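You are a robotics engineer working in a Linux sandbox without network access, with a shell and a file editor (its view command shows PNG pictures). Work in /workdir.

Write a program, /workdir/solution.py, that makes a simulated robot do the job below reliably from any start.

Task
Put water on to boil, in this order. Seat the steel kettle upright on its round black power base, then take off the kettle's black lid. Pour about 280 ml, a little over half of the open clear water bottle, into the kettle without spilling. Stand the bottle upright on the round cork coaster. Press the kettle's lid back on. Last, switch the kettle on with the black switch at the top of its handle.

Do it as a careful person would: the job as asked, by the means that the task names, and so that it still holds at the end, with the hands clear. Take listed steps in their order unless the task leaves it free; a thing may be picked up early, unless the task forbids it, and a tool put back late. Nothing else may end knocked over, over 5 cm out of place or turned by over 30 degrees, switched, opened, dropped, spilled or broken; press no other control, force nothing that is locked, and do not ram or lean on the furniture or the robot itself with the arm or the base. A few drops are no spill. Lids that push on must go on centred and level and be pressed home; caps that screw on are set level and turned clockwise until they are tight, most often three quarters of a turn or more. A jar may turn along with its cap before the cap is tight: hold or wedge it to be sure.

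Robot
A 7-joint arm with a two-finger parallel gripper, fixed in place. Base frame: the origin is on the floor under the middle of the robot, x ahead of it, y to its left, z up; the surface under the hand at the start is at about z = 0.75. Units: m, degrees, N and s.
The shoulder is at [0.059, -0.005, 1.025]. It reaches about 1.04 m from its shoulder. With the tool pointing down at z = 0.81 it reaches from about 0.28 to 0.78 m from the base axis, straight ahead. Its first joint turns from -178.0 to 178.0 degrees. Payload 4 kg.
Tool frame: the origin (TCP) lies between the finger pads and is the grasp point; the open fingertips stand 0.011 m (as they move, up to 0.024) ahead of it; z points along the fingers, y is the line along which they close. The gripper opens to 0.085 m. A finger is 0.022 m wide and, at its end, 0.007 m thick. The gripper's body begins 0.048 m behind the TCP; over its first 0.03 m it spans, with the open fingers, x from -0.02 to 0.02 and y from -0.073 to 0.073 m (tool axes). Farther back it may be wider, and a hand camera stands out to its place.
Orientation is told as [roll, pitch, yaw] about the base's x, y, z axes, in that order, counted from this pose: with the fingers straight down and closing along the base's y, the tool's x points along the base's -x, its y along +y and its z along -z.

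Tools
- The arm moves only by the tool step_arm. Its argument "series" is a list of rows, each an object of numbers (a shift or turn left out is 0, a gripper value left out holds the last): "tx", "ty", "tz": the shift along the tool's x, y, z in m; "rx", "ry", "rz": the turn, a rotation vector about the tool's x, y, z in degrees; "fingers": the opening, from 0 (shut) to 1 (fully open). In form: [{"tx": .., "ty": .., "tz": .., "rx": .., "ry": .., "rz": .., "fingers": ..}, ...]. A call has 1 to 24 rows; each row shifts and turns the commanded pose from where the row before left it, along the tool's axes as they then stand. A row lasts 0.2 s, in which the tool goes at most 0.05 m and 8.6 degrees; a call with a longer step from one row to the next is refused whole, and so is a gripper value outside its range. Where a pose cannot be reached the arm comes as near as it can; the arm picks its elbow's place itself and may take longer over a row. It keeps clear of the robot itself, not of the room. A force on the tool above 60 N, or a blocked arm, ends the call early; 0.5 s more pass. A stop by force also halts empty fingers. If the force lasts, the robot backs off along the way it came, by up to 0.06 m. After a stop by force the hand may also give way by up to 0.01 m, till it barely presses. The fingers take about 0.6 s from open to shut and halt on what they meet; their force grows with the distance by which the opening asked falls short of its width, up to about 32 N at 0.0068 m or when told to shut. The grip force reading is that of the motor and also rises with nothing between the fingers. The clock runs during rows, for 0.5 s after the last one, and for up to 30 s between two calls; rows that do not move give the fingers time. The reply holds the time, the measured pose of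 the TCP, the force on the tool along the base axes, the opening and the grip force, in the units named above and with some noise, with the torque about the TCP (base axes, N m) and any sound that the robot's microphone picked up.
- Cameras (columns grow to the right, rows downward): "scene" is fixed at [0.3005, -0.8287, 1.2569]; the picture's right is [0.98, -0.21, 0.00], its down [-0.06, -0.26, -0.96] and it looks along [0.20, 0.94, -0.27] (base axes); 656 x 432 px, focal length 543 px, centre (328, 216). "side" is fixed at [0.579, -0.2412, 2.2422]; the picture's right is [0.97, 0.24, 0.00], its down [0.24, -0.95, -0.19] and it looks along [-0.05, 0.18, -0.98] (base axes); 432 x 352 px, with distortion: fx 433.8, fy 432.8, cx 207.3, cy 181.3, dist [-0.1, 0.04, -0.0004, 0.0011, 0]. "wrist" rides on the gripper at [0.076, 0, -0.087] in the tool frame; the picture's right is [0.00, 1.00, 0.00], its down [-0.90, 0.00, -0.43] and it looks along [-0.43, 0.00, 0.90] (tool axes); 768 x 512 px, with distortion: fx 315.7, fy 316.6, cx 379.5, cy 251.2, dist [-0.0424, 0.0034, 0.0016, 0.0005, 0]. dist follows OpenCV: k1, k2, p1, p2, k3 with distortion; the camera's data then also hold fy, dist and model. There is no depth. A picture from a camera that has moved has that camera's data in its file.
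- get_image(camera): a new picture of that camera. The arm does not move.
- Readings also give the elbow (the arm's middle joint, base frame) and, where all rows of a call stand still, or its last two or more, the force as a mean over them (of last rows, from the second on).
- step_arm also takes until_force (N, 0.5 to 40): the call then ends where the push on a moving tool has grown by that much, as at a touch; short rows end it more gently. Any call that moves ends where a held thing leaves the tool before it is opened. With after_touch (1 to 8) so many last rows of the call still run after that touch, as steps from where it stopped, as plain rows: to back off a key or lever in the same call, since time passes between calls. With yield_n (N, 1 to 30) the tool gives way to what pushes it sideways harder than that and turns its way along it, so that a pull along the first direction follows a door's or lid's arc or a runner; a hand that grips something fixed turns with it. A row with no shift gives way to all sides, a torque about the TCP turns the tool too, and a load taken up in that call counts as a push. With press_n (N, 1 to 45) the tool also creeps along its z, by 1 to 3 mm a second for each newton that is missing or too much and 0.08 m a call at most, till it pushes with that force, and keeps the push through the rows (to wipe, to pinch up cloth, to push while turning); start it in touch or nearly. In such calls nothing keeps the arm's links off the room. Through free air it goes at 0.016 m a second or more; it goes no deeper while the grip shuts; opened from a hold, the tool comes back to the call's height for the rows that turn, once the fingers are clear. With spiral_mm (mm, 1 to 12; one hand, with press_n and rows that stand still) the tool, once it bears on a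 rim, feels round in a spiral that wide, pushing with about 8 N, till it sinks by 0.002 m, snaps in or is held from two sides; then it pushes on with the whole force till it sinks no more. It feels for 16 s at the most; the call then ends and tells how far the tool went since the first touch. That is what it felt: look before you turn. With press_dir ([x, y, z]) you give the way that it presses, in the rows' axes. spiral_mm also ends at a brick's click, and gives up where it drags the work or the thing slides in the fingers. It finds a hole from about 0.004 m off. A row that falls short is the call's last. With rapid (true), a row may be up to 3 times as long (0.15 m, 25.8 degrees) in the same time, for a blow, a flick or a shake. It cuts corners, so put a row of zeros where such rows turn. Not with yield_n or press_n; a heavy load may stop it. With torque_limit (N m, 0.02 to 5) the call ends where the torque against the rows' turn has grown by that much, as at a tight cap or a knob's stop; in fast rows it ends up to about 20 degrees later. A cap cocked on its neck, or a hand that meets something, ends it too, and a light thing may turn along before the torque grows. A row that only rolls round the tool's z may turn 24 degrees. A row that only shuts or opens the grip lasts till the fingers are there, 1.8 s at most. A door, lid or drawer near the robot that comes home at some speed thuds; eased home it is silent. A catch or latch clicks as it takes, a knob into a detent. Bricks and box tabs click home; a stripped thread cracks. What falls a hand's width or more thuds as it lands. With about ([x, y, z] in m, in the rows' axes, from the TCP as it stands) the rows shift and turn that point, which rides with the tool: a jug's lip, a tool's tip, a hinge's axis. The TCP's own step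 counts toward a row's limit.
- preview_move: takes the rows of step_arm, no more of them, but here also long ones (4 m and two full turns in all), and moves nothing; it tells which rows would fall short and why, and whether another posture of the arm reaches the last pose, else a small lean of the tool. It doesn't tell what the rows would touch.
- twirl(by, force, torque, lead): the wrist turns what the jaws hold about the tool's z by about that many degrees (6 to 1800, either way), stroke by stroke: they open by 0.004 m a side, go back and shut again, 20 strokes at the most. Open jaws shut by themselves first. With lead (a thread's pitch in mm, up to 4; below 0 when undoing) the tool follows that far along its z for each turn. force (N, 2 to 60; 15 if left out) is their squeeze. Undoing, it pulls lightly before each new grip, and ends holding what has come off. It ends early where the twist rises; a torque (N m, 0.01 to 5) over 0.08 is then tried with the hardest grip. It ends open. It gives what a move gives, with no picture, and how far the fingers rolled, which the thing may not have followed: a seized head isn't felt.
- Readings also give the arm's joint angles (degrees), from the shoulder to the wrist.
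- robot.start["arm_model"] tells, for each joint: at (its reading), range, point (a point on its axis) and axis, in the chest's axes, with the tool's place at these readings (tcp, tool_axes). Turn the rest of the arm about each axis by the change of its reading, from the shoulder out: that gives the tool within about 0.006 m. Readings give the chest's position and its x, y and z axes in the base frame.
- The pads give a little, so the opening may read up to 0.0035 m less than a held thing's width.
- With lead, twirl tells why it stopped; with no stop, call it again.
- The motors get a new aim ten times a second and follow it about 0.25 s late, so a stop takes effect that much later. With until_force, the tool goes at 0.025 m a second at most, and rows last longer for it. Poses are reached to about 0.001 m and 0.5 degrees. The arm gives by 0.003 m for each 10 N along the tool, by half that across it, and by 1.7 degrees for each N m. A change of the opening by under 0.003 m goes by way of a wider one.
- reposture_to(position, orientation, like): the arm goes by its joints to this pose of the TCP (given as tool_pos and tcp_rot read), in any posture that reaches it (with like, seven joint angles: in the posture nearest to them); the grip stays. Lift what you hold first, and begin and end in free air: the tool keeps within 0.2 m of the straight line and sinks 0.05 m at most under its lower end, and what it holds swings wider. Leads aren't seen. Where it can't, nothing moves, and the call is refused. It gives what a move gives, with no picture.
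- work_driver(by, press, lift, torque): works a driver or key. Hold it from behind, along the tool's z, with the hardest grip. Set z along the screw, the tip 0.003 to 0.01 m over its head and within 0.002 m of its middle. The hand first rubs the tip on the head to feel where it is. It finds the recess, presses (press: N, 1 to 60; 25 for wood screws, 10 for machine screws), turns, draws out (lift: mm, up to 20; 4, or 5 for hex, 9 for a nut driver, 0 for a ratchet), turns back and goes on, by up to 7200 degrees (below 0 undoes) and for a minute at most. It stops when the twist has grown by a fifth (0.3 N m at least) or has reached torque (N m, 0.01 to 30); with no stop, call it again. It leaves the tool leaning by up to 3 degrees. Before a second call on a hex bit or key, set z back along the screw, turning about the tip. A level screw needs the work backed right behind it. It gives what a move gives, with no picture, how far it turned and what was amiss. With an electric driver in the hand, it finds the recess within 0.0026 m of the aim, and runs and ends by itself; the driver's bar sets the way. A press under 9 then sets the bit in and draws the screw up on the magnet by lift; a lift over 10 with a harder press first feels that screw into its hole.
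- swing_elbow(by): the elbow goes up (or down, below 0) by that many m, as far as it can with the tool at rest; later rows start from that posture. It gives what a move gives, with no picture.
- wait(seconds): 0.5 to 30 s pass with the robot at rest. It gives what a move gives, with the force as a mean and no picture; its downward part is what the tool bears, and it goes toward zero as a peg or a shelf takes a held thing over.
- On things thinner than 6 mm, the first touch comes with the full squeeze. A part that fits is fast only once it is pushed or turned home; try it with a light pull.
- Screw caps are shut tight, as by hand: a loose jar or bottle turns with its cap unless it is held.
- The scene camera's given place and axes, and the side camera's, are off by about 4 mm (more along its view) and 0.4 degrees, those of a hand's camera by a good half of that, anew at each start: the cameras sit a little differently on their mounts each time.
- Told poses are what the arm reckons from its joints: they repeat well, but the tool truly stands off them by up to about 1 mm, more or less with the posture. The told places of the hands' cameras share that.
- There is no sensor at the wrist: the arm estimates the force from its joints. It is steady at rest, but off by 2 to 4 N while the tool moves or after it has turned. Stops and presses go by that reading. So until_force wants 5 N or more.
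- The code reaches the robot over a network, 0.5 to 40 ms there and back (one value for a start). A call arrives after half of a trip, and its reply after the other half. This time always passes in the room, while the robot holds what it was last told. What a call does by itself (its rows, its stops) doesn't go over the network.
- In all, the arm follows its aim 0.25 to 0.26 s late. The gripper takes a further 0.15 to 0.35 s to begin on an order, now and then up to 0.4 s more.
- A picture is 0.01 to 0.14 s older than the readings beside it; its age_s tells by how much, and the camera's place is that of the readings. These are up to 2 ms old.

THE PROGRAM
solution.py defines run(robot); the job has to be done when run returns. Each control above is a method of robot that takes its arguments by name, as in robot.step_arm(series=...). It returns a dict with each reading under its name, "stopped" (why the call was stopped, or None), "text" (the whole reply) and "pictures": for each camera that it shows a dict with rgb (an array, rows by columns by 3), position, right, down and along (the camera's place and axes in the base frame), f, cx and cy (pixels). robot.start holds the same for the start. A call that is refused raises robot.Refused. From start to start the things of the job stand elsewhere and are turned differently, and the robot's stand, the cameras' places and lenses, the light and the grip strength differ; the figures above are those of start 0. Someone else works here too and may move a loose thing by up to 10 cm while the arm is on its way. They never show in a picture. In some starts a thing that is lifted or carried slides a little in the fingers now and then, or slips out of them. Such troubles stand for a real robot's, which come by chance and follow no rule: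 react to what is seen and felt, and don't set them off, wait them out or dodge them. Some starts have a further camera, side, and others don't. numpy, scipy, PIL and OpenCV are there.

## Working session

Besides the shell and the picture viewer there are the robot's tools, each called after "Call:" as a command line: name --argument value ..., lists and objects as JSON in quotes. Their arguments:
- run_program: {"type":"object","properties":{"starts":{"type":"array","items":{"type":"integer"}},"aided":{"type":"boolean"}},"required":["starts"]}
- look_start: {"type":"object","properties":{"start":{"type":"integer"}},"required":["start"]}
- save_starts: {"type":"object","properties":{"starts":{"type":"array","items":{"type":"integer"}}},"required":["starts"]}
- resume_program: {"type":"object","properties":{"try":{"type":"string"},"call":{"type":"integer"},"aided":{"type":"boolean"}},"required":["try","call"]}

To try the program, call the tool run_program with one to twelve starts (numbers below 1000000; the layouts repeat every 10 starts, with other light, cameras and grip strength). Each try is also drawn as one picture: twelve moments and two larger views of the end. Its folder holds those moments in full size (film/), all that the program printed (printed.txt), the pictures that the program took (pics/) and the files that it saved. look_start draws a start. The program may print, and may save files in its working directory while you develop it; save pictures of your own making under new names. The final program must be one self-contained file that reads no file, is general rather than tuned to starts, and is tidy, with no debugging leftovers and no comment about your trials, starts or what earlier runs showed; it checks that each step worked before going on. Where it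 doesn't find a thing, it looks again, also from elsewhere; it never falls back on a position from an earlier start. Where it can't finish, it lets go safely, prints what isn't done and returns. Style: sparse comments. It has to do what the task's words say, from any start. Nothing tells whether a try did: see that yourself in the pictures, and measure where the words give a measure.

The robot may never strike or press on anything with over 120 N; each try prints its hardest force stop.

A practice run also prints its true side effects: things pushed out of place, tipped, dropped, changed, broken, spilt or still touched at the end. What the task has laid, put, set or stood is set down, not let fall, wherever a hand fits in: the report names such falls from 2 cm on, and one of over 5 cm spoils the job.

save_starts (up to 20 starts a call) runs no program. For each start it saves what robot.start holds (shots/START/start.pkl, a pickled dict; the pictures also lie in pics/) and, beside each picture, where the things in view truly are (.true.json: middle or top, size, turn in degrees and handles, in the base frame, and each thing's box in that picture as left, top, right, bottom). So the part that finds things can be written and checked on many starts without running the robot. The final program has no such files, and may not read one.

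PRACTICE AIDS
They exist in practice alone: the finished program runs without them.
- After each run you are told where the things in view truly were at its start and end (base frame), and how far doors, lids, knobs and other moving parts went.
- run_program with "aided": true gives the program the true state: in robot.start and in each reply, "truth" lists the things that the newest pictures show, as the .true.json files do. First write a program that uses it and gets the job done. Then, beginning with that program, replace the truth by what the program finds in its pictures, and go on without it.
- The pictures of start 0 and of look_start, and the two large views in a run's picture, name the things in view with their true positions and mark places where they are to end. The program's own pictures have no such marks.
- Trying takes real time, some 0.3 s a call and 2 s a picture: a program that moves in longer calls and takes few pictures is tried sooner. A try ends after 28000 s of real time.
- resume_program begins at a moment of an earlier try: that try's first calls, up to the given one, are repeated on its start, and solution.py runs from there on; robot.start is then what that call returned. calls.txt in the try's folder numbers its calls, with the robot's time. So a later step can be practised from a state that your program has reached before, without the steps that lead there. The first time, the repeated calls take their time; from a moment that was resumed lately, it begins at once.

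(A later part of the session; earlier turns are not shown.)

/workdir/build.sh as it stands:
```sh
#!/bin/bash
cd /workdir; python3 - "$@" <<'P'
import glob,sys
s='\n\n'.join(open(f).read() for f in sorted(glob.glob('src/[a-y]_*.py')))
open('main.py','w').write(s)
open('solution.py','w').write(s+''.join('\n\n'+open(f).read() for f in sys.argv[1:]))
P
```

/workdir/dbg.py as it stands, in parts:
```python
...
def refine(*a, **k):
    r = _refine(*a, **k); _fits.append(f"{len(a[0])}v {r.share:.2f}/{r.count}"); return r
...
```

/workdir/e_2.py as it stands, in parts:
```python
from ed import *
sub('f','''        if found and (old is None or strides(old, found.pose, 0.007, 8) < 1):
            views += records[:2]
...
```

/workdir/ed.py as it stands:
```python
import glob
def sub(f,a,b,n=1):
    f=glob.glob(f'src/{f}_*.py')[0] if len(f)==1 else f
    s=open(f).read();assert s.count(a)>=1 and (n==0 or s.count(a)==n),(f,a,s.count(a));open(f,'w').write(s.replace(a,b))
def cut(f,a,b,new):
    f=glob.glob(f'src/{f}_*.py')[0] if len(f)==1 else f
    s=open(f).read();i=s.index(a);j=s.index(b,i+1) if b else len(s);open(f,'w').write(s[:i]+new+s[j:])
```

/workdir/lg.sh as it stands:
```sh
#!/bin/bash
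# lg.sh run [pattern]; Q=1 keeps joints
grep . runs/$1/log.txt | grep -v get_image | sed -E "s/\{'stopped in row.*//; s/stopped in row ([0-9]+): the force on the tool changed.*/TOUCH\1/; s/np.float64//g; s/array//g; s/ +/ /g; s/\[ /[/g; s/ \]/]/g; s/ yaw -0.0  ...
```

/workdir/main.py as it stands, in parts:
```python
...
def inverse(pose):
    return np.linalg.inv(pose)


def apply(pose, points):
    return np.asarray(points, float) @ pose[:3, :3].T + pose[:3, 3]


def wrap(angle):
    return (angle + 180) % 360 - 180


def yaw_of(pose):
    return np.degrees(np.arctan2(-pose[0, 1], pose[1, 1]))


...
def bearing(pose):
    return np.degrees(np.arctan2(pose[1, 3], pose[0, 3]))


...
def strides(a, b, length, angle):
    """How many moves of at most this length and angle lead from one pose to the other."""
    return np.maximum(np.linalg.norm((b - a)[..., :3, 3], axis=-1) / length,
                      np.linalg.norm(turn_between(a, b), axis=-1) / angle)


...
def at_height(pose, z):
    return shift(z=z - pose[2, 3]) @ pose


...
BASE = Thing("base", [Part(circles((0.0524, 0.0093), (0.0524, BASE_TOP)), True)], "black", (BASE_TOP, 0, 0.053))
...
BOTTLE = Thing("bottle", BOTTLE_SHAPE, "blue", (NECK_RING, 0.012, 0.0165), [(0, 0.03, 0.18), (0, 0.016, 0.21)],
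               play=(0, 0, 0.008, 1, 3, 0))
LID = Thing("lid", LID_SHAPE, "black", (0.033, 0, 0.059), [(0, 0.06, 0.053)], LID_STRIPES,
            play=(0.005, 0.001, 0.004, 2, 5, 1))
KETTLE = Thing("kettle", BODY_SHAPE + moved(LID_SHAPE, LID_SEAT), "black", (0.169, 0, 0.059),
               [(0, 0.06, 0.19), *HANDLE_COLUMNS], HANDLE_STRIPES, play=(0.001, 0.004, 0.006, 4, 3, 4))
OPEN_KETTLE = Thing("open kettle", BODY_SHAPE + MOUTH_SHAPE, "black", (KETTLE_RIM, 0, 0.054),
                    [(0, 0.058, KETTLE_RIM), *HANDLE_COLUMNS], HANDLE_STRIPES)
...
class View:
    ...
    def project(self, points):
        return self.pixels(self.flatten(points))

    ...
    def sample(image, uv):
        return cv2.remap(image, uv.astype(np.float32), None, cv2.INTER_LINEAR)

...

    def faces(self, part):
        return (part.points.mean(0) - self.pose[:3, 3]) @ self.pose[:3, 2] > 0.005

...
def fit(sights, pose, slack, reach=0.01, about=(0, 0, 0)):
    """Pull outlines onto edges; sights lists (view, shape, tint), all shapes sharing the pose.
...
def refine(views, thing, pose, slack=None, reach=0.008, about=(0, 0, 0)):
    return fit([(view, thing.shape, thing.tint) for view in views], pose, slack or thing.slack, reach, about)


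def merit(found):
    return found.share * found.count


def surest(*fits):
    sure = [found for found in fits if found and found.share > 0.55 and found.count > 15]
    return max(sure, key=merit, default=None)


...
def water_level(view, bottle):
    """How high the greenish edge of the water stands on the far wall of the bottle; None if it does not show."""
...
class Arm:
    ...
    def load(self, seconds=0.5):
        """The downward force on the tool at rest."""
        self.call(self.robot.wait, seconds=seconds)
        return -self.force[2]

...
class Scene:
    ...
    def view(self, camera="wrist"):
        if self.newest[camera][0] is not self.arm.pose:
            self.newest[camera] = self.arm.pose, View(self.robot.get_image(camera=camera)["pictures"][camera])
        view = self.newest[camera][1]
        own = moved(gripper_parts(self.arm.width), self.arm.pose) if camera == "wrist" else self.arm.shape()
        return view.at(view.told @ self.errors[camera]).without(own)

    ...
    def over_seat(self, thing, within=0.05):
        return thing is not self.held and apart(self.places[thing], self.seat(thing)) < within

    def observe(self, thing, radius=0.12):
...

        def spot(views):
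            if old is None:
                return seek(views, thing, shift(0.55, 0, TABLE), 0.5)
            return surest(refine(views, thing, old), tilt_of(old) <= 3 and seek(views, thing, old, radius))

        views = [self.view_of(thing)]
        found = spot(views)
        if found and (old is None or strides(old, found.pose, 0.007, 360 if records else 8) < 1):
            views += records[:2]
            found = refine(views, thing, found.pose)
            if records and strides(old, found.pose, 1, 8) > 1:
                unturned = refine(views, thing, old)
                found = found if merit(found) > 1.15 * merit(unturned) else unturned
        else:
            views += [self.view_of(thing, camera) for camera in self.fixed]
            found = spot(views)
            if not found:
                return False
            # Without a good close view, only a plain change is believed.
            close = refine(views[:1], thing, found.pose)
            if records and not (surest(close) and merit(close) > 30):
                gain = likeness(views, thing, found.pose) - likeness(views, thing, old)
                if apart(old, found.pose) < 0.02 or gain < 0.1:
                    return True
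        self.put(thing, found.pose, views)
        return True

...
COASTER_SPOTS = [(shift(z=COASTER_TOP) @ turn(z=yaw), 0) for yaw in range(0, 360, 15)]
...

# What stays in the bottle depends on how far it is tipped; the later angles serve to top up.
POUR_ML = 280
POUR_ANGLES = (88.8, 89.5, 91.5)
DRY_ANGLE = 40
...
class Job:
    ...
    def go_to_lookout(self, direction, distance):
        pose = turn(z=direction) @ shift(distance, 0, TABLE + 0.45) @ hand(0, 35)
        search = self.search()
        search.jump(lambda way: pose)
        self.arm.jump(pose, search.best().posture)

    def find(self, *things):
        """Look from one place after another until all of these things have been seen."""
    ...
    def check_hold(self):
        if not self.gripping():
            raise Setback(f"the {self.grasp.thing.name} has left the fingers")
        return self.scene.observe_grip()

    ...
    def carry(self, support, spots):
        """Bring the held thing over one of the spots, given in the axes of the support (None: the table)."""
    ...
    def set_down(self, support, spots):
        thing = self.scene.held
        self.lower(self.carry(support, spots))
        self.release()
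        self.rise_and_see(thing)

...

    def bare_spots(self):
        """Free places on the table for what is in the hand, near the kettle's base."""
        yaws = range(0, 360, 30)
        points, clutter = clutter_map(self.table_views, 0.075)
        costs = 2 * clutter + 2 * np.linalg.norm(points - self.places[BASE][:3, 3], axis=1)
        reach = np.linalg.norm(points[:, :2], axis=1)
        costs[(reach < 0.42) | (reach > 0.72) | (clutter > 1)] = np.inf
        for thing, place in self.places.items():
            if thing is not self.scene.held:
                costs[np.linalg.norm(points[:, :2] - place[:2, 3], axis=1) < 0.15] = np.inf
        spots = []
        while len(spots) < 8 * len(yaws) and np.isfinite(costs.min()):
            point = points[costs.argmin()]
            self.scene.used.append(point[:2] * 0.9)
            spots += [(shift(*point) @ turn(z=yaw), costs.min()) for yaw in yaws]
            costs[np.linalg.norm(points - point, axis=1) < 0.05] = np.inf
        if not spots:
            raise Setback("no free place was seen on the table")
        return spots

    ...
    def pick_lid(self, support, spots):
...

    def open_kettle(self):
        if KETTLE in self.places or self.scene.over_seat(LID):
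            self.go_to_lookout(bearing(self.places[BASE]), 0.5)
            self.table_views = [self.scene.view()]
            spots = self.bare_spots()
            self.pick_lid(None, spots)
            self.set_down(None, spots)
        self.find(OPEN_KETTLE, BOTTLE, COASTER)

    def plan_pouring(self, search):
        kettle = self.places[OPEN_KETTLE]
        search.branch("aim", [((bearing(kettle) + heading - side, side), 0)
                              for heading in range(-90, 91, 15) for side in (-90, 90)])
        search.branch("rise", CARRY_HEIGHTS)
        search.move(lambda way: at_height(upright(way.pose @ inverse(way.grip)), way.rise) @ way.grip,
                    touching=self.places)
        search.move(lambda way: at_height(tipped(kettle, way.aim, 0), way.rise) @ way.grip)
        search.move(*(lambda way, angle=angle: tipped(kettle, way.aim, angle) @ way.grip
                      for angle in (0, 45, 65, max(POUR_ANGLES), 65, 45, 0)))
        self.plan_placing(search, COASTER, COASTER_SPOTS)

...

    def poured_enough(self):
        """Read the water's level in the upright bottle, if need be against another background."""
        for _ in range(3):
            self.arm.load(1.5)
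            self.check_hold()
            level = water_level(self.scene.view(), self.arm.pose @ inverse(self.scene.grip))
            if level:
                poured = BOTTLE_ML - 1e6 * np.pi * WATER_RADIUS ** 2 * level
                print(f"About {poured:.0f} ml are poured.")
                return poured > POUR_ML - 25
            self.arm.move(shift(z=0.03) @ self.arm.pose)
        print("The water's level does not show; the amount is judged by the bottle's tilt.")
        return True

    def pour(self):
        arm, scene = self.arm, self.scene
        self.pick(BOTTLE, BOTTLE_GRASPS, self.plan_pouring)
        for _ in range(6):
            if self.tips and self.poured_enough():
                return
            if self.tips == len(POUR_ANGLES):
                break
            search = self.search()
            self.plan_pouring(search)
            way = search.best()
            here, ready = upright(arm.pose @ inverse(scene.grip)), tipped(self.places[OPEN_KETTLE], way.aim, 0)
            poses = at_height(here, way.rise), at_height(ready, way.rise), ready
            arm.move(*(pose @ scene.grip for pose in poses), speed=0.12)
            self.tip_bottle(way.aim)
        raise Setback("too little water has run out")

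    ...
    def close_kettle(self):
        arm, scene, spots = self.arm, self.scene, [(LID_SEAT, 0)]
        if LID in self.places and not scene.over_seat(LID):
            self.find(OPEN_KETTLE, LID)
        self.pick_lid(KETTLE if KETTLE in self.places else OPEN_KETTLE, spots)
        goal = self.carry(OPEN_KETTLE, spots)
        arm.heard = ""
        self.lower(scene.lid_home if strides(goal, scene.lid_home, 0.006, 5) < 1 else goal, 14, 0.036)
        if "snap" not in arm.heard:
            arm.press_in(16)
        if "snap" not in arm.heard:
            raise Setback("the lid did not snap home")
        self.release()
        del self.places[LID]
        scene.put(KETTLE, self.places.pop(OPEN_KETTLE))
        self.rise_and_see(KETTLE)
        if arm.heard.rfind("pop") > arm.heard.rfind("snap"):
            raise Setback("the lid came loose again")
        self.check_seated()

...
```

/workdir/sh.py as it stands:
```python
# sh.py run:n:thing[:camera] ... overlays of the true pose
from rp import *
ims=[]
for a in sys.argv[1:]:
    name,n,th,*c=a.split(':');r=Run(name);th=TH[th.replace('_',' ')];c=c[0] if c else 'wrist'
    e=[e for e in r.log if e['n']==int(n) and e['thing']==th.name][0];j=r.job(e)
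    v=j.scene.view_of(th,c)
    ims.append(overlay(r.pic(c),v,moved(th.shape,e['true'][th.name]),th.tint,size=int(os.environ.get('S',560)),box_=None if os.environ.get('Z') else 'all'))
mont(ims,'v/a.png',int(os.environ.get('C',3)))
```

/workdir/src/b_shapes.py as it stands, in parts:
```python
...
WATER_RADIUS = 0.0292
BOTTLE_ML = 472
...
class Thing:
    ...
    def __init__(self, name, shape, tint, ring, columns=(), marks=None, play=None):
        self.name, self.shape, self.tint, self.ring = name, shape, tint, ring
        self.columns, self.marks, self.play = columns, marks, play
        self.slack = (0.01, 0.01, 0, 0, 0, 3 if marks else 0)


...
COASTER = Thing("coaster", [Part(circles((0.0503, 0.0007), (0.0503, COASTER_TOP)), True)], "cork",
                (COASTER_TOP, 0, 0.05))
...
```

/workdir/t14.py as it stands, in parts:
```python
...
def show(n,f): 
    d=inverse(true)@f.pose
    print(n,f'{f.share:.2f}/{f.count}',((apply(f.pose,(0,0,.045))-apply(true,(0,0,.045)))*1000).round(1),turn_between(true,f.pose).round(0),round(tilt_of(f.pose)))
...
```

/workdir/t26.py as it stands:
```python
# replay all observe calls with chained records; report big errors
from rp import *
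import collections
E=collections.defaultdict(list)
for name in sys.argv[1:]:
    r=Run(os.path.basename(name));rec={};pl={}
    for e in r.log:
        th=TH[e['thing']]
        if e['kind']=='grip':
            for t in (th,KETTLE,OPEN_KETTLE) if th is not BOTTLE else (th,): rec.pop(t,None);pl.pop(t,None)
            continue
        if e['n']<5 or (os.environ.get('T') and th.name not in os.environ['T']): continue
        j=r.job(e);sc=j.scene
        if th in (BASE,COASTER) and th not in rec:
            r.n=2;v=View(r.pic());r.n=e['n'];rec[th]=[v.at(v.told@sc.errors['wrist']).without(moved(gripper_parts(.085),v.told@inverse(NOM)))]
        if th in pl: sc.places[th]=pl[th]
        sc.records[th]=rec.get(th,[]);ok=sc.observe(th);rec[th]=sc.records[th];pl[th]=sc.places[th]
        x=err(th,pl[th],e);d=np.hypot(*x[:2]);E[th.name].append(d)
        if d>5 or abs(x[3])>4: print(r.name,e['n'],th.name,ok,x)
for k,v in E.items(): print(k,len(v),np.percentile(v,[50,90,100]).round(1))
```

```bash
cd /workdir && cat > e_4.py <<'E'
from ed import *
sub('g','POUR_ANGLES = (88.8, 89.5, 91.5)','POUR_ANGLES = (87.7, 88.5, 90.5)')
cut('g','    def poured_enough','    def pour(self)','''    def poured_ml(self):
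        """How much is gone from the upright bottle, by the water's level; None if that does not show."""
        self.arm.load(1.5)
        self.check_hold()
        level = water_level(self.scene.view(), self.arm.pose @ inverse(self.scene.grip))
        return level and BOTTLE_ML - 1e6 * np.pi * WATER_RADIUS ** 2 * level

    def poured_enough(self):
        poured = self.poured_ml()
        if not poured or poured < LEAST_ML:
            self.carry(COASTER, COASTER_SPOTS)
            poured = self.poured_ml() or poured
        if not poured:
            print("The water's level does not show; the amount is judged by the bottle's tilt.")
            return True
        print(f"About {poured:.0f} ml are poured.")
        return poured >= LEAST_ML

''')
sub('g','''# What stays in the bottle depends on how far it is tipped; the later angles serve to top up.
POUR_ML = 280
''','''# What stays in the bottle depends on how far it is tipped: the first angle lets out 280 ml, the others top up.
LEAST_ML = 252
''')
sub('b',"self.slack = (0.01, 0.01, 0, 0, 0, 3 if marks else 0)","self.slack = (0.01, 0.01, 0.002, 0, 0, 3) if marks else (0.01, 0.01, 0, 0, 0, 0)")
sub('c','''    return fit([(view, thing.shape, thing.tint) for view in views], pose, slack or thing.slack, reach, about)
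''','''    """Fit a thing; unless a slack is given it is taken to stand, and a miss in height to be the camera's."""
    found = fit([(view, thing.shape, thing.tint) for view in views], pose, slack or thing.slack, reach, about)
    return found if slack else found._replace(pose=at_height(found.pose, pose[2, 3]))
''')
E
cp src/b_shapes.py /tmp/b0.py; sed -i 's/E\[th.name\].append(d)/E[th.name].append(d);E[th.name+" yaw"].append(min(abs(x[3]),9));E[th.name+" 1-share"].append(100-100*refine(rec[th][:1],th,pl[th]).share if th is KETTLE else 0)/; s/if d>5 or abs(x\[3\])>4/if d>5 or 20>abs(x[3])>7 or not ok/' t26.py; T="kettle open kettle lid" python3 t26.py runs/022*12[1-9] | grep -v ' \[0. 0. 0.\]'; python3 e_4.py; ./build.sh dbg.py; T="kettle open kettle lid" python3 t26.py runs/022*12[1-9]| grep -v ' \[0. 0. 0.\]';  T="kettle" python3 t26.py runs/022*120
```

```text
022_start121 151 lid True [  0.    1.2  -1.  -19.2]
022_start121 156 lid True [  0.1   1.2  -1.  -19.2]
022_start121 158 lid True [  0.4   1.1  -1.  -19.4]
022_start122 131 open kettle True [-3.6 -4.6  0.  -0.7]
022_start127 21 kettle False [-0.8  0.1  0.   0.1]
022_start121 151 lid True [ -0.1   1.2  -1.  -19.2]
022_start121 156 lid True [ -0.    1.2  -1.  -19.1]
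022_start121 158 lid True [  0.4   1.1  -1.  -19.3]
022_start122 85 open kettle True [ -5.1  -3.1   0.  -68.2]
022_start128 19 kettle False [  1.5   0.6   0.  -54.9]
kettle 107 [1.1 1.7 2.9]
kettle yaw 107 [0.3 0.5 9. ]
kettle 1-share 107 [ 4.8 21.4 75.9]
lid 45 [1.5 2.6 3.1]
lid yaw 45 [0.3 9.  9. ]
open kettle 52 [1.4 2.8 6. ]
open kettle yaw 52 [0.7 1.6 9. ]
022_start120 17 kettle False [-1.3 -0.2  0.  31.1]
kettle 74 [0.7 0.9 1.3]
kettle yaw 74 [0.2 0.2 9. ]
kettle 1-share 74 [19.9 21.2 44.1]Traceback (most recent call last):
  File "/workdir/t26.py", line 18, in <module>
    x=err(th,pl[th],e);d=np.hypot(*x[:2]);E[th.name].append(d);E[th.name+" yaw"].append(min(abs(x[3]),9));E[th.name+" 1-share"].append(100-100*refine(rec[th][:1],th,pl[th]).share if th is KETTLE else 0)
                                                                                                                                               ~~~~~~^^^^^^^^^^^^^^^^^^^^^^^
  File "/workdir/main.py", line 447, in refine
    return fit([(view, thing.shape, thing.tint) for view in views], pose, slack or thing.slack, reach, about)
  File "/workdir/main.py", line 377, in fit
    miss = misses(values)
  File "/workdir/main.py", line 374, in misses
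    return np.concatenate([((view.project(apply(change, points)) - uv) * normals).sum(1) / doubt
           ~~~~~~~~~~~~~~^^^^^^^^^^^^^^^^^^^^^^^^^^^^^^^^^^^^^^^^^^^^^^^^^^^^^^^^^^^^^^^^^^^^^^^
                           for view, doubt, (points, normals, uv, _) in zip(views, doubts, found)])
                           ^^^^^^^^^^^^^^^^^^^^^^^^^^^^^^^^^^^^^^^^^^^^^^^^^^^^^^^^^^^^^^^^^^^^^^^^
ValueError: need at least one array to concatenate
```

```bash
cd /workdir && W=130 ./lg.sh 022_start122 'obs open'; S=700 C=2 python3 sh.py 022_start122:85:open_kettle 022_start122:131:open_kettle
```

```text
 obs open kettle [1v .95/108 ..7.. 1v .96/109] [.6551 .0043 .763] yaw 74.2 ERR [1.2 1.8 .] dyaw -.8 tt 0
 obs open kettle [1v .82/81 ..7.. 2v .85/180] [.6543 .0028 .763] yaw 73.9 ERR [.4 .3 .] dyaw -1.1 tt 0
 obs open kettle [1v .69/18 ..8.. 3v .82/194] [.6542 .003 .763] yaw 73.8 ERR [.3 .6 .] dyaw -1.2 tt 0
 obs open kettle [1v .96/109 ..7.. 3v .77/185] [.6541 .0032 .763] yaw 74.4 ERR [.2 .7 .] dyaw -.6 tt 0
 obs open kettle [1v .86/162 ..12.. 3v .88/286] [.6544 .0037 .763] yaw 74.2 ERR [.5 1.2 .] dyaw -.8 tt 0
 obs open kettle [1v .00/0 ..8.. 1v .00/0] [.6544 .0037 .763] yaw 74.2 ERR [.5 1.2 .] dyaw -.8 tt 0
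```

View /workdir/v/a.png

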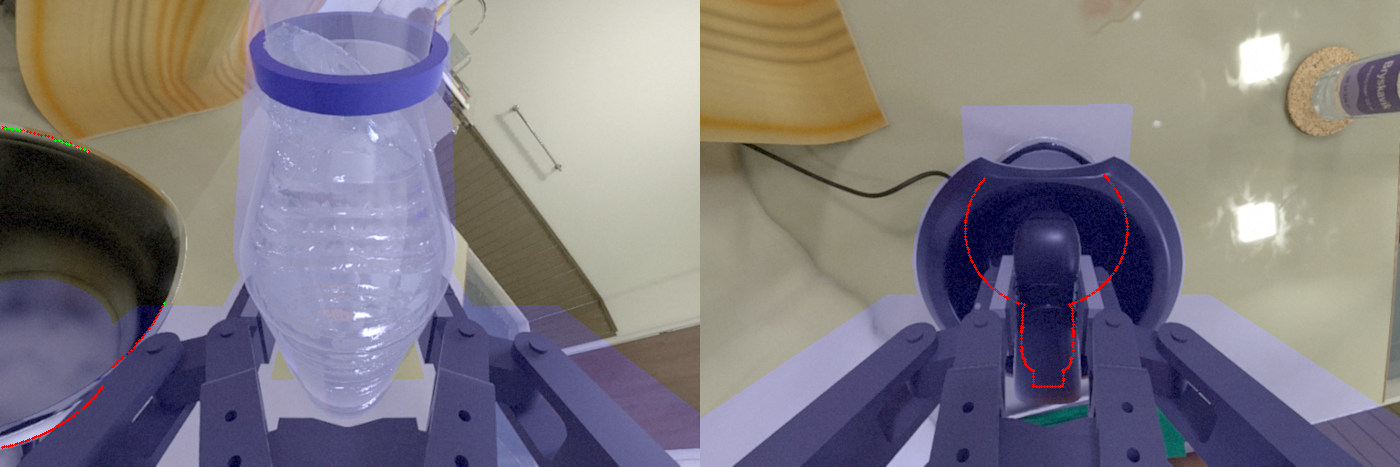

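```bash
cd /workdir && cat > e_5.py <<'E'
from ed import *
sub('f','''0.007, 360 if records else 8) < 1):''','''0.007, 8) < 1):''')
sub('f','''            if records and strides(old, found.pose, 1, 8) > 1:
                unturned = refine(views, thing, old)
                found = found if merit(found) > 1.15 * merit(unturned) else unturned
''','')
sub('f','''            close = refine(views[:1], thing, found.pose)
            if records and not (surest(close) and merit(close) > 30):
''','''            close = surest(refine(views[:1], thing, found.pose))
            if records and not (close and merit(close) > 30 and views[0].shows_turn(thing, old)):
''')
sub('c','''    def faces(self, part):''','''    def shows_turn(self, thing, place):
        return not thing.marks or self.sample(self.clear, self.project(apply(place, thing.marks[:1]))).mean() > 0.4

    def faces(self, part):''')
sub('g','''            self.find(OPEN_KETTLE, LID)
        self.pick_lid(KETTLE if KETTLE in self.places else OPEN_KETTLE, spots)
''','''            self.find(OPEN_KETTLE, LID)
        try:
            self.pick_lid(KETTLE if KETTLE in self.places else OPEN_KETTLE, spots)
        except OutOfReach:
            self.lay_lid_down()
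            raise
''')
cut('g','    def open_kettle','    def plan_pouring','''    def lay_lid_down(self):
        """Take the lid to a free place, turned much as it sits on the kettle."""
        self.go_to_lookout(bearing(self.places[BASE]), 0.5)
        self.table_views = [self.scene.view()]
        yaw = yaw_of(self.places[KETTLE if KETTLE in self.places else OPEN_KETTLE])
        spots = self.bare_spots(yaw + np.arange(-45, 46, 15))
        self.pick_lid(None, spots)
        self.set_down(None, spots)

    def open_kettle(self):
        if KETTLE in self.places or self.scene.over_seat(LID):
            self.lay_lid_down()
        self.find(OPEN_KETTLE, BOTTLE, COASTER)

''')
sub('g','''    def bare_spots(self):
        """Free places on the table for what is in the hand, near the kettle's base."""
        yaws = range(0, 360, 30)
''','''    def bare_spots(self, yaws=range(0, 360, 30)):
        """Free places on the table for what is in the hand, near the kettle's base."""
''')
sub('t26.py','''        if th in pl: sc.places[th]=pl[th]
''','''        if th in pl and strides(pl[th],e['true'][th.name],.03,15)>1 and strides(sc.places[th],pl[th],.01,10)>1 and not bad: rec.pop(th);pl.pop(th)
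        if th in pl: sc.places[th]=pl[th]
''')
sub('t26.py','rec={};pl={}','rec={};pl={};bad=False')
sub('t26.py','20>abs(x[3])>7','abs(x[3])>7')
sub('t26.py','if th is KETTLE else 0','if th is KETTLE and ok else 0')
E
python3 e_5.py; ./build.sh dbg.py; T="kettle open kettle lid" python3 t26.py runs/022* runs/021*| grep -v ' \[0. 0. 0.\]'
```

```text
022_start121 151 lid True [ -0.1   1.2  -1.  -19.2]
022_start127 91 lid True [ -2.6  -1.7   0.  -49.8]
022_start127 153 lid True [-0.3 -0.4  0.   7.6]
022_start127 156 lid True [-0.2 -0.2  0.   8.2]
022_start127 159 lid True [-0.  -0.   0.   8.6]
022_start127 162 lid True [-0.   0.   0.   8.7]
kettle 340 [0.9 1.7 4.1]
kettle yaw 340 [0.2 0.7 1.6]
kettle 1-share 340 [ 9.3 20.6 28.1]
lid 96 [0.8 1.9 3.1]
lid yaw 96 [0.2 3.8 9. ]
open kettle 115 [1.4 2.4 4.8]
open kettle yaw 115 [0.6 1.4 2. ]
```

```bash
cd /workdir && cat > e_6.py <<'E'
from ed import *
sub('g','''        spots = self.bare_spots(yaw + np.arange(-45, 46, 15))
''','''        spots = [(spot, cost + abs(wrap(yaw_of(spot) - yaw)) / 90) for spot, cost in self.bare_spots()]
''')
sub('g','''    def bare_spots(self, yaws=range(0, 360, 30)):
        """Free places on the table for what is in the hand, near the kettle's base."""
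''','''    def bare_spots(self):
        """Free places on the table for what is in the hand, near the kettle's base."""
        yaws = range(0, 360, 30)
''')
E
python3 e_6.py; ./build.sh dbg.py
```

```text
(no output)
```

Call:
run_program --starts '[120,127,131,132,133,134,135,136,138,139]' --aided true

```text
start 120: the program ran to its end; ended at 469 s after 320 calls; force stops 0; side effects: none; picture: runs/028_start120/film.png
truly, at the start (base frame, m): steel kettle middle [0.661, 0.225, 0.839], turned 20.0 degrees; kettle base top [0.557, 0.003, 0.763], turned -155.0 degrees; water bottle middle [0.695, -0.211, 0.854], turned -24.0 degrees; coaster top [0.39, -0.017, 0.756], turned 99.0 degrees; kettle switch middle [0.723, 0.248, 0.93], turned to 0.0 degrees (shut 0.0, open 14.0)
truly, at the end (base frame, m): steel kettle middle [0.576, -0.016, 0.852], turned -44.0 degrees; water bottle middle [0.392, -0.018, 0.86], turned 46.0 degrees; coaster top [0.39, -0.017, 0.756], turned 99.0 degrees; kettle switch middle [0.623, -0.063, 0.943], turned to -0.0 degrees (shut 0.0, open 14.0); kettle lid middle [0.558, 0.001, 0.925], turned -45.0 degrees; kettle base middle [0.557, 0.003, 0.761], turned -78.0 degrees; kettle cord middle [0.775, -0.094, 0.772]; bottle cap middle [0.59, -0.21, 0.757], turned -90.0 degrees; coaster middle [0.39, -0.017, 0.753], turned 99.0 degrees; mug middle [0.515, -0.35, 0.797], turned -125.0 degrees; socket lead middle [0.975, -0.177, 0.865]
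truly, parts that move: kettle switch turns from 0 (shut) to 14 (open) degrees: 0 at the start, 0 to 14 on the way, -0 at the end
About 247 ml are poured.
About 280 ml are poured.
Setback: the kettle is not seated.
Setback: the switch did not latch.
Setback: the switch did not latch.
Setback: the switch did not latch.
Setback: the switch did not latch.
END t 469.0 calls 320 switch -0.0

start 127: the program ran to its end; ended at 397 s after 244 calls; force stops 0; side effects: none; picture: runs/028_start127/film.png
truly, at the start (base frame, m): steel kettle middle [0.47, 0.264, 0.839], turned 40.0 degrees; kettle base top [0.744, 0.02, 0.763], turned 99.0 degrees; water bottle middle [0.664, -0.299, 0.854], turned -86.0 degrees; coaster top [0.313, -0.086, 0.756], turned -166.0 degrees; kettle switch middle [0.521, 0.307, 0.93], turned to 0.0 degrees (shut 0.0, open 14.0); kettle lid middle [0.451, 0.248, 0.912], turned 40.0 degrees
truly, at the end (base frame, m): steel kettle middle [0.76, -0.001, 0.852], turned -44.0 degrees; water bottle middle [0.309, -0.082, 0.86], turned -116.0 degrees; coaster top [0.313, -0.086, 0.756], turned -166.0 degrees; kettle switch middle [0.807, -0.046, 0.939], turned to 14.0 degrees (shut 0.0, open 14.0); kettle lid middle [0.741, 0.016, 0.925], turned -45.0 degrees; kettle cord middle [0.834, -0.011, 0.76]; kettle base middle [0.744, 0.02, 0.761], turned 177.0 degrees; white curtain middle [0.949, 0.136, 1.351], its own corners [[0.934, 0.487, 0.752], [1.019, -0.249, 0.751], [0.971, -0.163, 1.964], [0.929, 0.449, 1.965]], 5% lying open; bottle cap middle [0.59, -0.16, 0.757], turned -90.0 degrees
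truly, parts that move: kettle switch turns from 0 (shut) to 14 (open) degrees: 0 at the start, 0 to 14 on the way, 14 at the end
About 297 ml are poured.
Setback: the lid did not snap home.
END t 396.7 calls 244 switch 14.0

start 131: the program ran to its end; ended at 297 s after 192 calls; force stops 0; side effects: none; picture: runs/028_start131/film.png
truly, at the start (base frame, m): steel kettle middle [0.557, 0.095, 0.839], turned 148.0 degrees; kettle base top [0.833, 0.102, 0.763], turned 167.0 degrees; water bottle middle [0.689, -0.306, 0.854], turned -54.0 degrees; coaster top [0.296, 0.047, 0.756], turned -152.0 degrees; kettle switch middle [0.501, 0.13, 0.93], turned to 0.0 degrees (shut 0.0, open 14.0); mug middle [0.565, -0.35, 0.797], turned -125.0 degrees; kettle lid middle [0.578, 0.081, 0.912], turned 148.0 degrees
truly, at the end (base frame, m): steel kettle middle [0.807, 0.108, 0.852], turned 165.0 degrees; water bottle middle [0.298, 0.046, 0.86], turned 52.0 degrees; coaster top [0.295, 0.047, 0.756], turned -152.0 degrees; kettle switch middle [0.743, 0.125, 0.939], turned to 14.0 degrees (shut 0.0, open 14.0); kettle lid middle [0.831, 0.102, 0.925], turned 166.0 degrees; kettle base middle [0.833, 0.102, 0.761], turned -116.0 degrees; white curtain middle [0.999, 0.086, 1.351], its own corners [[0.984, 0.437, 0.752], [1.069, -0.299, 0.751], [1.021, -0.213, 1.964], [0.979, 0.399, 1.965]], 5% lying open; kettle cord middle [0.918, -0.035, 0.76]; white tray middle [0.726, 0.429, 0.758], turned -88.0 degrees; face cloth middle [0.724, 0.442, 0.764], its own corners [[0.589, 0.396, 0.773], [0.591, 0.487, 0.773], [0.853, 0.486, 0.77], [0.85, 0.394, 0.767]], 36% lying open
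truly, parts that move: kettle switch turns from 0 (shut) to 14 (open) degrees: 0 at the start, 0 to 14 on the way, 14 at the end; cutlery drawer slides from 0 (shut) to 310 (open) mm: 0 at the start, 0 to 0 on the way, 0 at the end
About 272 ml are poured.
END t 297.2 calls 192 switch 14.0

start 132: the program ran to its end; ended at 339 s after 213 calls; force stops 0; side effects: none; picture: runs/028_start132/film.png
truly, at the start (base frame, m): steel kettle middle [0.472, 0.077, 0.839], turned 51.0 degrees; kettle base top [0.654, 0.001, 0.763], turned 81.0 degrees; water bottle middle [0.73, -0.296, 0.854], turned 161.0 degrees; coaster top [0.296, -0.026, 0.756], turned -11.0 degrees; kettle switch middle [0.513, 0.129, 0.93], turned to 0.0 degrees (shut 0.0, open 14.0); kettle lid middle [0.456, 0.058, 0.912], turned 51.0 degrees; coaster middle [0.296, -0.026, 0.753], turned -11.0 degrees
truly, at the end (base frame, m): steel kettle middle [0.66, 0.026, 0.852], turned 76.0 degrees; water bottle middle [0.299, -0.023, 0.86], turned 136.0 degrees; coaster top [0.296, -0.026, 0.756], turned -11.0 degrees; kettle switch middle [0.677, 0.09, 0.939], turned to 14.0 degrees (shut 0.0, open 14.0); kettle lid middle [0.654, 0.002, 0.925], turned 76.0 degrees; kettle base middle [0.654, 0.001, 0.761], turned 158.0 degrees; kettle cord middle [0.779, -0.034, 0.776]; white curtain middle [0.949, 0.036, 1.351], its own corners [[0.934, 0.387, 0.752], [1.019, -0.349, 0.751], [0.971, -0.263, 1.964], [0.929, 0.349, 1.965]], 5% lying open; white tray middle [0.676, 0.379, 0.758], turned -88.0 degrees; face cloth middle [0.674, 0.392, 0.764], its own corners [[0.539, 0.346, 0.773], [0.541, 0.437, 0.773], [0.803, 0.436, 0.77], [0.8, 0.344, 0.767]], 36% lying open
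truly, parts that move: kettle switch turns from 0 (shut) to 14 (open) degrees: 0 at the start, 0 to 14 on the way, 14 at the end
Setback: no safe way within reach was found.
About 284 ml are poured.
END t 339.3 calls 213 switch 14.0

start 133: the program ran to its end; ended at 107 s after 70 calls; force stops 0; side effects: none; picture: runs/028_start133/film.png
truly, at the start (base frame, m): steel kettle middle [0.56, 0.127, 0.839], turned 90.0 degrees; kettle base top [0.714, 0.091, 0.763], turned 166.0 degrees; water bottle middle [0.645, -0.14, 0.854], turned -72.0 degrees; coaster top [0.442, -0.242, 0.756], turned -70.0 degrees; kettle switch middle [0.56, 0.193, 0.93], turned to 0.0 degrees (shut 0.0, open 14.0); kettle lid middle [0.56, 0.102, 0.912], turned 90.0 degrees
truly, at the end (base frame, m): steel kettle middle [0.689, 0.097, 0.852], turned 165.0 degrees; water bottle middle [0.645, -0.14, 0.854], turned -72.0 degrees; coaster top [0.442, -0.242, 0.756], turned -70.0 degrees; kettle switch middle [0.625, 0.114, 0.943], turned to -0.0 degrees (shut 0.0, open 14.0); kettle lid middle [0.713, 0.09, 0.925], turned 165.0 degrees
truly, parts that move: kettle switch turns from 0 (shut) to 14 (open) degrees: 0 at the start, 0 to 0 on the way, -0 at the end; cutlery drawer slides from 0 (shut) to 310 (open) mm: 0 at the start, 0 to 0 on the way, 0 at the end
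Setback: no free place was seen on the table.
Setback: no free place was seen on the table.
Setback: no free place was seen on the table.
Setback: no free place was seen on the table.
Setback: no free place was seen on the table.
Setback: no free place was seen on the table.
Not done: taking off the lid; pouring the water; standing the bottle on the coaster; pressing the lid back on; switching the kettle on
END t 107.1 calls 70 switch -0.0

start 134: the program ran to its end; ended at 272 s after 177 calls; force stops 0; side effects: none; picture: runs/028_start134/film.png
truly, at the start (base frame, m): steel kettle middle [0.644, 0.242, 0.839], turned 85.0 degrees; kettle base top [0.668, -0.015, 0.763], turned -20.0 degrees; water bottle middle [0.649, -0.271, 0.854], turned 173.0 degrees; coaster top [0.298, -0.078, 0.756], turned -96.0 degrees; kettle switch middle [0.65, 0.308, 0.93], turned to 0.0 degrees (shut 0.0, open 14.0)
truly, at the end (base frame, m): steel kettle middle [0.679, 0.01, 0.852], turned 59.0 degrees; water bottle middle [0.296, -0.073, 0.86], turned 112.0 degrees; coaster top [0.298, -0.078, 0.756], turned -96.0 degrees; kettle switch middle [0.713, 0.067, 0.939], turned to 14.0 degrees (shut 0.0, open 14.0); kettle lid middle [0.666, -0.012, 0.925], turned 58.0 degrees; kettle base middle [0.668, -0.015, 0.761], turned 57.0 degrees; kettle cord middle [0.856, 0.019, 0.76]; white curtain middle [0.949, 0.136, 1.351], its own corners [[0.934, 0.487, 0.752], [1.019, -0.249, 0.751], [0.971, -0.163, 1.964], [0.929, 0.449, 1.965]], 5% lying open; socket lead middle [0.975, -0.127, 0.865]; bottle cap middle [0.59, -0.16, 0.757], turned -90.0 degrees
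truly, parts that move: kettle switch turns from 0 (shut) to 14 (open) degrees: 0 at the start, 0 to 14 on the way, 14 at the end
About 293 ml are poured.
END t 272.1 calls 177 switch 14.0

start 135: the program ran to its end; ended at 296 s after 200 calls; force stops 0; side effects: none; picture: runs/028_start135/film.png
truly, at the start (base frame, m): steel kettle middle [0.545, 0.243, 0.839], turned 151.0 degrees; kettle base top [0.805, -0.001, 0.763], turned 5.0 degrees; water bottle middle [0.771, -0.349, 0.854], turned 27.0 degrees; coaster top [0.389, -0.191, 0.756], turned -153.0 degrees; kettle switch middle [0.487, 0.275, 0.93], turned to 0.0 degrees (shut 0.0, open 14.0); kettle lid middle [0.567, 0.231, 0.912], turned 151.0 degrees
truly, at the end (base frame, m): steel kettle middle [0.779, 0.006, 0.852], turned 165.0 degrees; water bottle middle [0.39, -0.191, 0.86], turned -53.0 degrees; coaster top [0.389, -0.191, 0.756], turned -153.0 degrees; kettle switch middle [0.716, 0.023, 0.939], turned to 14.0 degrees (shut 0.0, open 14.0); kettle lid middle [0.804, 0.0, 0.925], turned 164.0 degrees; kettle base middle [0.805, -0.001, 0.761], turned 82.0 degrees; kettle cord middle [0.94, 0.017, 0.76]; bottle cap middle [0.64, -0.21, 0.757], turned -90.0 degrees; white curtain middle [0.999, 0.086, 1.351], its own corners [[0.984, 0.437, 0.752], [1.069, -0.299, 0.751], [1.021, -0.213, 1.964], [0.979, 0.399, 1.965]], 5% lying open
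truly, parts that move: kettle switch turns from 0 (shut) to 14 (open) degrees: 0 at the start, 0 to 14 on the way, 14 at the end; cutlery drawer slides from 0 (shut) to 310 (open) mm: 0 at the start, 0 to 0 on the way, 0 at the end
The water's level does not show; the amount is judged by the bottle's tilt.
END t 296.2 calls 200 switch 14.0

start 136: the program ran to its end; ended at 292 s after 191 calls; force stops 0; side effects: none; picture: runs/028_start136/film.png
truly, at the start (base frame, m): steel kettle middle [0.51, 0.177, 0.839], turned 90.0 degrees; kettle base top [0.654, 0.196, 0.763], turned 150.0 degrees; water bottle middle [0.569, -0.049, 0.854], turned 132.0 degrees; coaster top [0.375, 0.012, 0.756], turned -156.0 degrees; kettle switch middle [0.51, 0.243, 0.93], turned to 0.0 degrees (shut 0.0, open 14.0); kettle lid middle [0.51, 0.152, 0.912], turned 90.0 degrees; coaster middle [0.375, 0.012, 0.753], turned -156.0 degrees
truly, at the end (base frame, m): steel kettle middle [0.63, 0.2, 0.852], turned 165.0 degrees; water bottle middle [0.375, 0.01, 0.86], turned 152.0 degrees; coaster top [0.375, 0.012, 0.756], turned -156.0 degrees; kettle switch middle [0.566, 0.217, 0.939], turned to 14.0 degrees (shut 0.0, open 14.0); kettle lid middle [0.654, 0.194, 0.925], turned 164.0 degrees; kettle base middle [0.654, 0.196, 0.761], turned -133.0 degrees; white tray middle [0.676, 0.429, 0.758], turned -88.0 degrees; face cloth middle [0.674, 0.442, 0.764], its own corners [[0.539, 0.396, 0.773], [0.541, 0.487, 0.773], [0.803, 0.486, 0.77], [0.8, 0.394, 0.767]], 36% lying open; coaster middle [0.375, 0.012, 0.753], turned -156.0 degrees; kettle cord middle [0.773, -0.004, 0.776]
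truly, parts that move: kettle switch turns from 0 (shut) to 14 (open) degrees: 0 at the start, 0 to 14 on the way, 14 at the end; right wardrobe door turns from 0 (shut) to 86 (open) degrees: 0 at the start, 0 to 0 on the way, 0 at the end
Setback: a move was refused: it found no way there; nothing moved.
About 282 ml are poured.
END t 291.9 calls 190 switch 14.0

start 138: the program ran to its end; ended at 301 s after 194 calls; force stops 0; side effects: none; picture: runs/028_start138/film.png
truly, at the start (base frame, m): steel kettle middle [0.616, 0.09, 0.839], turned 149.0 degrees; kettle base top [0.806, -0.034, 0.763], turned 10.0 degrees; water bottle middle [0.541, -0.118, 0.854], turned -108.0 degrees; coaster top [0.353, -0.279, 0.756], turned 153.0 degrees; kettle switch middle [0.56, 0.124, 0.93], turned to 0.0 degrees (shut 0.0, open 14.0)
truly, at the end (base frame, m): steel kettle middle [0.781, -0.046, 0.852], turned -150.0 degrees; water bottle middle [0.354, -0.277, 0.86], turned -137.0 degrees; coaster top [0.353, -0.279, 0.756], turned 153.0 degrees; kettle switch middle [0.724, -0.08, 0.939], turned to 14.0 degrees (shut 0.0, open 14.0); kettle lid middle [0.802, -0.034, 0.925], turned -149.0 degrees; kettle base middle [0.806, -0.034, 0.761], turned 87.0 degrees; socket lead middle [0.975, -0.227, 0.865]; kettle cord middle [0.916, -0.023, 0.76]; bottle cap middle [0.59, -0.26, 0.757], turned -90.0 degrees; white curtain middle [0.949, 0.036, 1.351], its own corners [[0.934, 0.387, 0.752], [1.019, -0.349, 0.751], [0.971, -0.263, 1.964], [0.929, 0.349, 1.965]], 5% lying open; kettle plug middle [0.968, -0.222, 0.781], turned -90.0 degrees
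truly, parts that move: kettle switch turns from 0 (shut) to 14 (open) degrees: 0 at the start, 0 to 14 on the way, 14 at the end; cutlery drawer slides from 0 (shut) to 310 (open) mm: 0 at the start, 0 to 0 on the way, 0 at the end
About 282 ml are poured.
END t 300.7 calls 194 switch 14.0

start 139: the program ran to its end; ended at 325 s after 212 calls; force stops 0; side effects: none; picture: runs/028_start139/film.png
truly, at the start (base frame, m): steel kettle middle [0.602, 0.217, 0.839], turned 93.0 degrees; kettle base top [0.754, -0.004, 0.763], turned 105.0 degrees; water bottle middle [0.75, -0.208, 0.854], turned -138.0 degrees; coaster top [0.301, -0.099, 0.756], turned -85.0 degrees; kettle switch middle [0.598, 0.283, 0.93], turned to 0.0 degrees (shut 0.0, open 14.0)
truly, at the end (base frame, m): steel kettle middle [0.731, 0.001, 0.852], turned 167.0 degrees; water bottle middle [0.306, -0.099, 0.86], turned -48.0 degrees; coaster top [0.301, -0.099, 0.756], turned -84.0 degrees; kettle switch middle [0.667, 0.016, 0.939], turned to 14.0 degrees (shut 0.0, open 14.0); kettle lid middle [0.755, -0.005, 0.925], turned 167.0 degrees; kettle base middle [0.754, -0.004, 0.761], turned -178.0 degrees; kettle cord middle [0.821, 0.016, 0.765]; bottle cap middle [0.59, -0.16, 0.757], turned -90.0 degrees; white curtain middle [0.949, 0.136, 1.351], its own corners [[0.934, 0.487, 0.752], [1.019, -0.249, 0.751], [0.971, -0.163, 1.964], [0.929, 0.449, 1.965]], 5% lying open; mug middle [0.515, -0.299, 0.797], turned -127.0 degrees; kettle plug middle [0.968, -0.122, 0.781], turned -90.0 degrees
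truly, parts that move: kettle switch turns from 0 (shut) to 14 (open) degrees: 0 at the start, 0 to 14 on the way, 14 at the end
Setback: no safe way within reach was found.
About 279 ml are poured.
END t 325.4 calls 212 switch 14.0
```

```bash
cd /workdir && W=140 ./lg.sh 028_start120 | sed -n '/== switch_on/,$p' | grep -E 'obs|stance|==|Setb|click|plan.*touch' | head -40;  W=140 ./lg.sh 028_start120 | grep -B7 -m1 'not seated'; grep 'calib ' runs/028_start120/log.txt
```

```text
== switch_on t=310.3
 plan cost .88 of 77 cpu .1 {touch: [.1021 -.0011 .2089] yaw 120.0 tilt 160.0, }
 obs kettle [1v .90/70 ..7.. 3v .95/540] [.5556 .0024 .763] yaw -44.9 ERR [-1. -. .] dyaw .1 tt 0
 obs kettle [1v .77/72 ..7.. 3v .90/358] [.5557 .0024 .763] yaw -44.8 ERR [-.9 -. .] dyaw .2 tt 0
 #203 t325.0 step3 p[.6271 -.0709 .9662] F[-1. -.2 -.7] w0.0000/36 T[.558 .001 .925]/-45/0 click 
 obs kettle [1v .80/75 ..7.. 3v .83/222] [.556 .0021 .763] yaw -44.8 ERR [-.5 -.4 .] dyaw .2 tt 0
 obs kettle [1v .97/75 ..7.. 3v .82/195] [.5569 .0015 .763] yaw -41.5 ERR [.3 -.9 .] dyaw 3.5 tt 0
 stance kettle [3v .91/264 3v .84/231] [.5639 .0076 .7627] yaw -45.0 tilt 3.4 ERR [7.4 5.1 -.3] dyaw -.0 tt 0
Setback: the kettle is not seated.
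== recover t=333.2
== find_astray t=335.1
 obs kettle [1v .86/89 ..7.. 1v .86/91] [.5581 .0035 .75] yaw -45.8 ERR [1.5 1.1 -13.] dyaw -.8 tt 0
 stance kettle [3v .75/313 ..12.. 3v .39/126] [.5554 .0037 .7602] yaw -44.5 tilt .4 ERR [-1.2 1.3 -2.8] dyaw .5 tt 0
== switch_on t=345.5
 plan cost .79 of 77 cpu .1 {touch: [.1009 .0011 .2089] yaw -60.0 tilt 160.0, }
 obs kettle [1v 1.00/162 ..7.. 3v .82/356] [.5557 .0024 .7602] yaw -44.5 ERR [-.9 -.1 -2.8] dyaw .5 tt 0
 obs kettle [1v .98/183 ..7.. 3v .88/440] [.5559 .0021 .7602] yaw -44.9 ERR [-.7 -.3 -2.8] dyaw .1 tt 0
 obs kettle [1v .95/192 ..7.. 3v .97/542] [.5558 .002 .7602] yaw -44.9 ERR [-.4 -1.1 -2.8] dyaw -.9 tt 0
 obs kettle [1v .99/164 ..7.. 3v .96/537] [.5557 .002 .7602] yaw -44.8 ERR [-.5 -1.1 -2.8] dyaw -.8 tt 0
Setback: the switch did not latch.
== recover t=374.3
== switch_on t=375.9
 plan cost .52 of 63 cpu .1 {touch: [.1009 .0011 .2089] yaw -60.0 tilt 160.0, }
 obs kettle [1v .99/165 ..7.. 3v .97/519] [.5555 .0021 .7602] yaw -44.7 ERR [-.7 -1. -2.8] dyaw -.7 tt 0
 obs kettle [1v .95/192 ..7.. 3v .97/519] [.5556 .0022 .7602] yaw -44.7 ERR [-.6 -.9 -2.8] dyaw -.7 tt 0
 obs kettle [1v .94/187 ..7.. 3v .95/541] [.5556 .0021 .7602] yaw -44.7 ERR [-.6 -1. -2.8] dyaw -.7 tt 0
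 obs kettle [1v .96/161 ..7.. 3v .95/541] [.5556 .0021 .7602] yaw -44.7 ERR [-.6 -1. -2.8] dyaw -.7 tt 0
Setback: the switch did not latch.
== recover t=397.6
== switch_on t=399.3
 plan cost .52 of 63 cpu .1 {touch: [.1009 .0011 .2089] yaw -60.0 tilt 160.0, }
 obs kettle [1v .97/160 ..7.. 3v .95/509] [.5554 .0022 .7602] yaw -44.7 ERR [-.8 -.9 -2.8] dyaw -.7 tt 0
 obs kettle [1v .93/179 ..7.. 3v .96/503] [.5555 .0022 .7602] yaw -44.7 ERR [-.8 -.9 -2.8] dyaw -.7 tt 0
 obs kettle [1v .94/197 ..7.. 3v .95/537] [.5555 .0021 .7602] yaw -44.7 ERR [-.7 -1. -2.8] dyaw -.7 tt 0
 obs kettle [1v .95/160 ..7.. 3v .95/541] [.5556 .0021 .7602] yaw -44.6 ERR [-.6 -1. -2.8] dyaw -.6 tt 0
Setback: the switch did not latch.
== recover t=421.7
== switch_on t=423.4
 plan cost .53 of 63 cpu .1 {touch: [.1009 .0011 .2089] yaw -60.0 tilt 160.0, }
 obs kettle [1v .98/161 ..7.. 3v .96/518] [.5556 .0021 .7602] yaw -44.6 ERR [-.6 -1. -2.8] dyaw -.6 tt 0
 #204 t326.6 step5 p[.6277 -.0698 .9774] F[-.4 .4 -1.1] w0.0000/36 T[.558 .001 .925]/-45/0 
 #205 t328.1 step5 p[.6271 -.0709 .9672] F[-1.3 -.1 -1.5] w0.0000/36 T[.558 .001 .925]/-45/0 
 #206 t331.4 step14 p[.6277 -.0692 1.0119] F[-1.2 -1.8 -2.6] w0.0000/36 T[.558 .001 .925]/-45/0 
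 obs kettle [1v .80/75 ..7.. 3v .83/222] [.556 .0021 .763] yaw -44.8 ERR [-.5 -.4 .] dyaw .2 tt 0
 #208 t333.2 step4 p[.6269 -.0705 1.0692] F[-1.3 -.2 -1.8] w0.0000/36 T[.558 .001 .925]/-45/0 
 obs kettle [1v .97/75 ..7.. 3v .82/195] [.5569 .0015 .763] yaw -41.5 ERR [.3 -.9 .] dyaw 3.5 tt 0
 stance kettle [3v .91/264 3v .84/231] [.5639 .0076 .7627] yaw -45.0 tilt 3.4 ERR [7.4 5.1 -.3] dyaw -.0 tt 0
Setback: the kettle is not seated.
 calib scene [ 0.8 -0.6 -1.5] [-0.19  0.33 -0.31]
 calib wrist [-1.4  0.   0.3] [-0.09  0.13 -0.1 ]
 calib side [-1.3  0.9  1.6] [-0.09 -0.18 -0.01]
```

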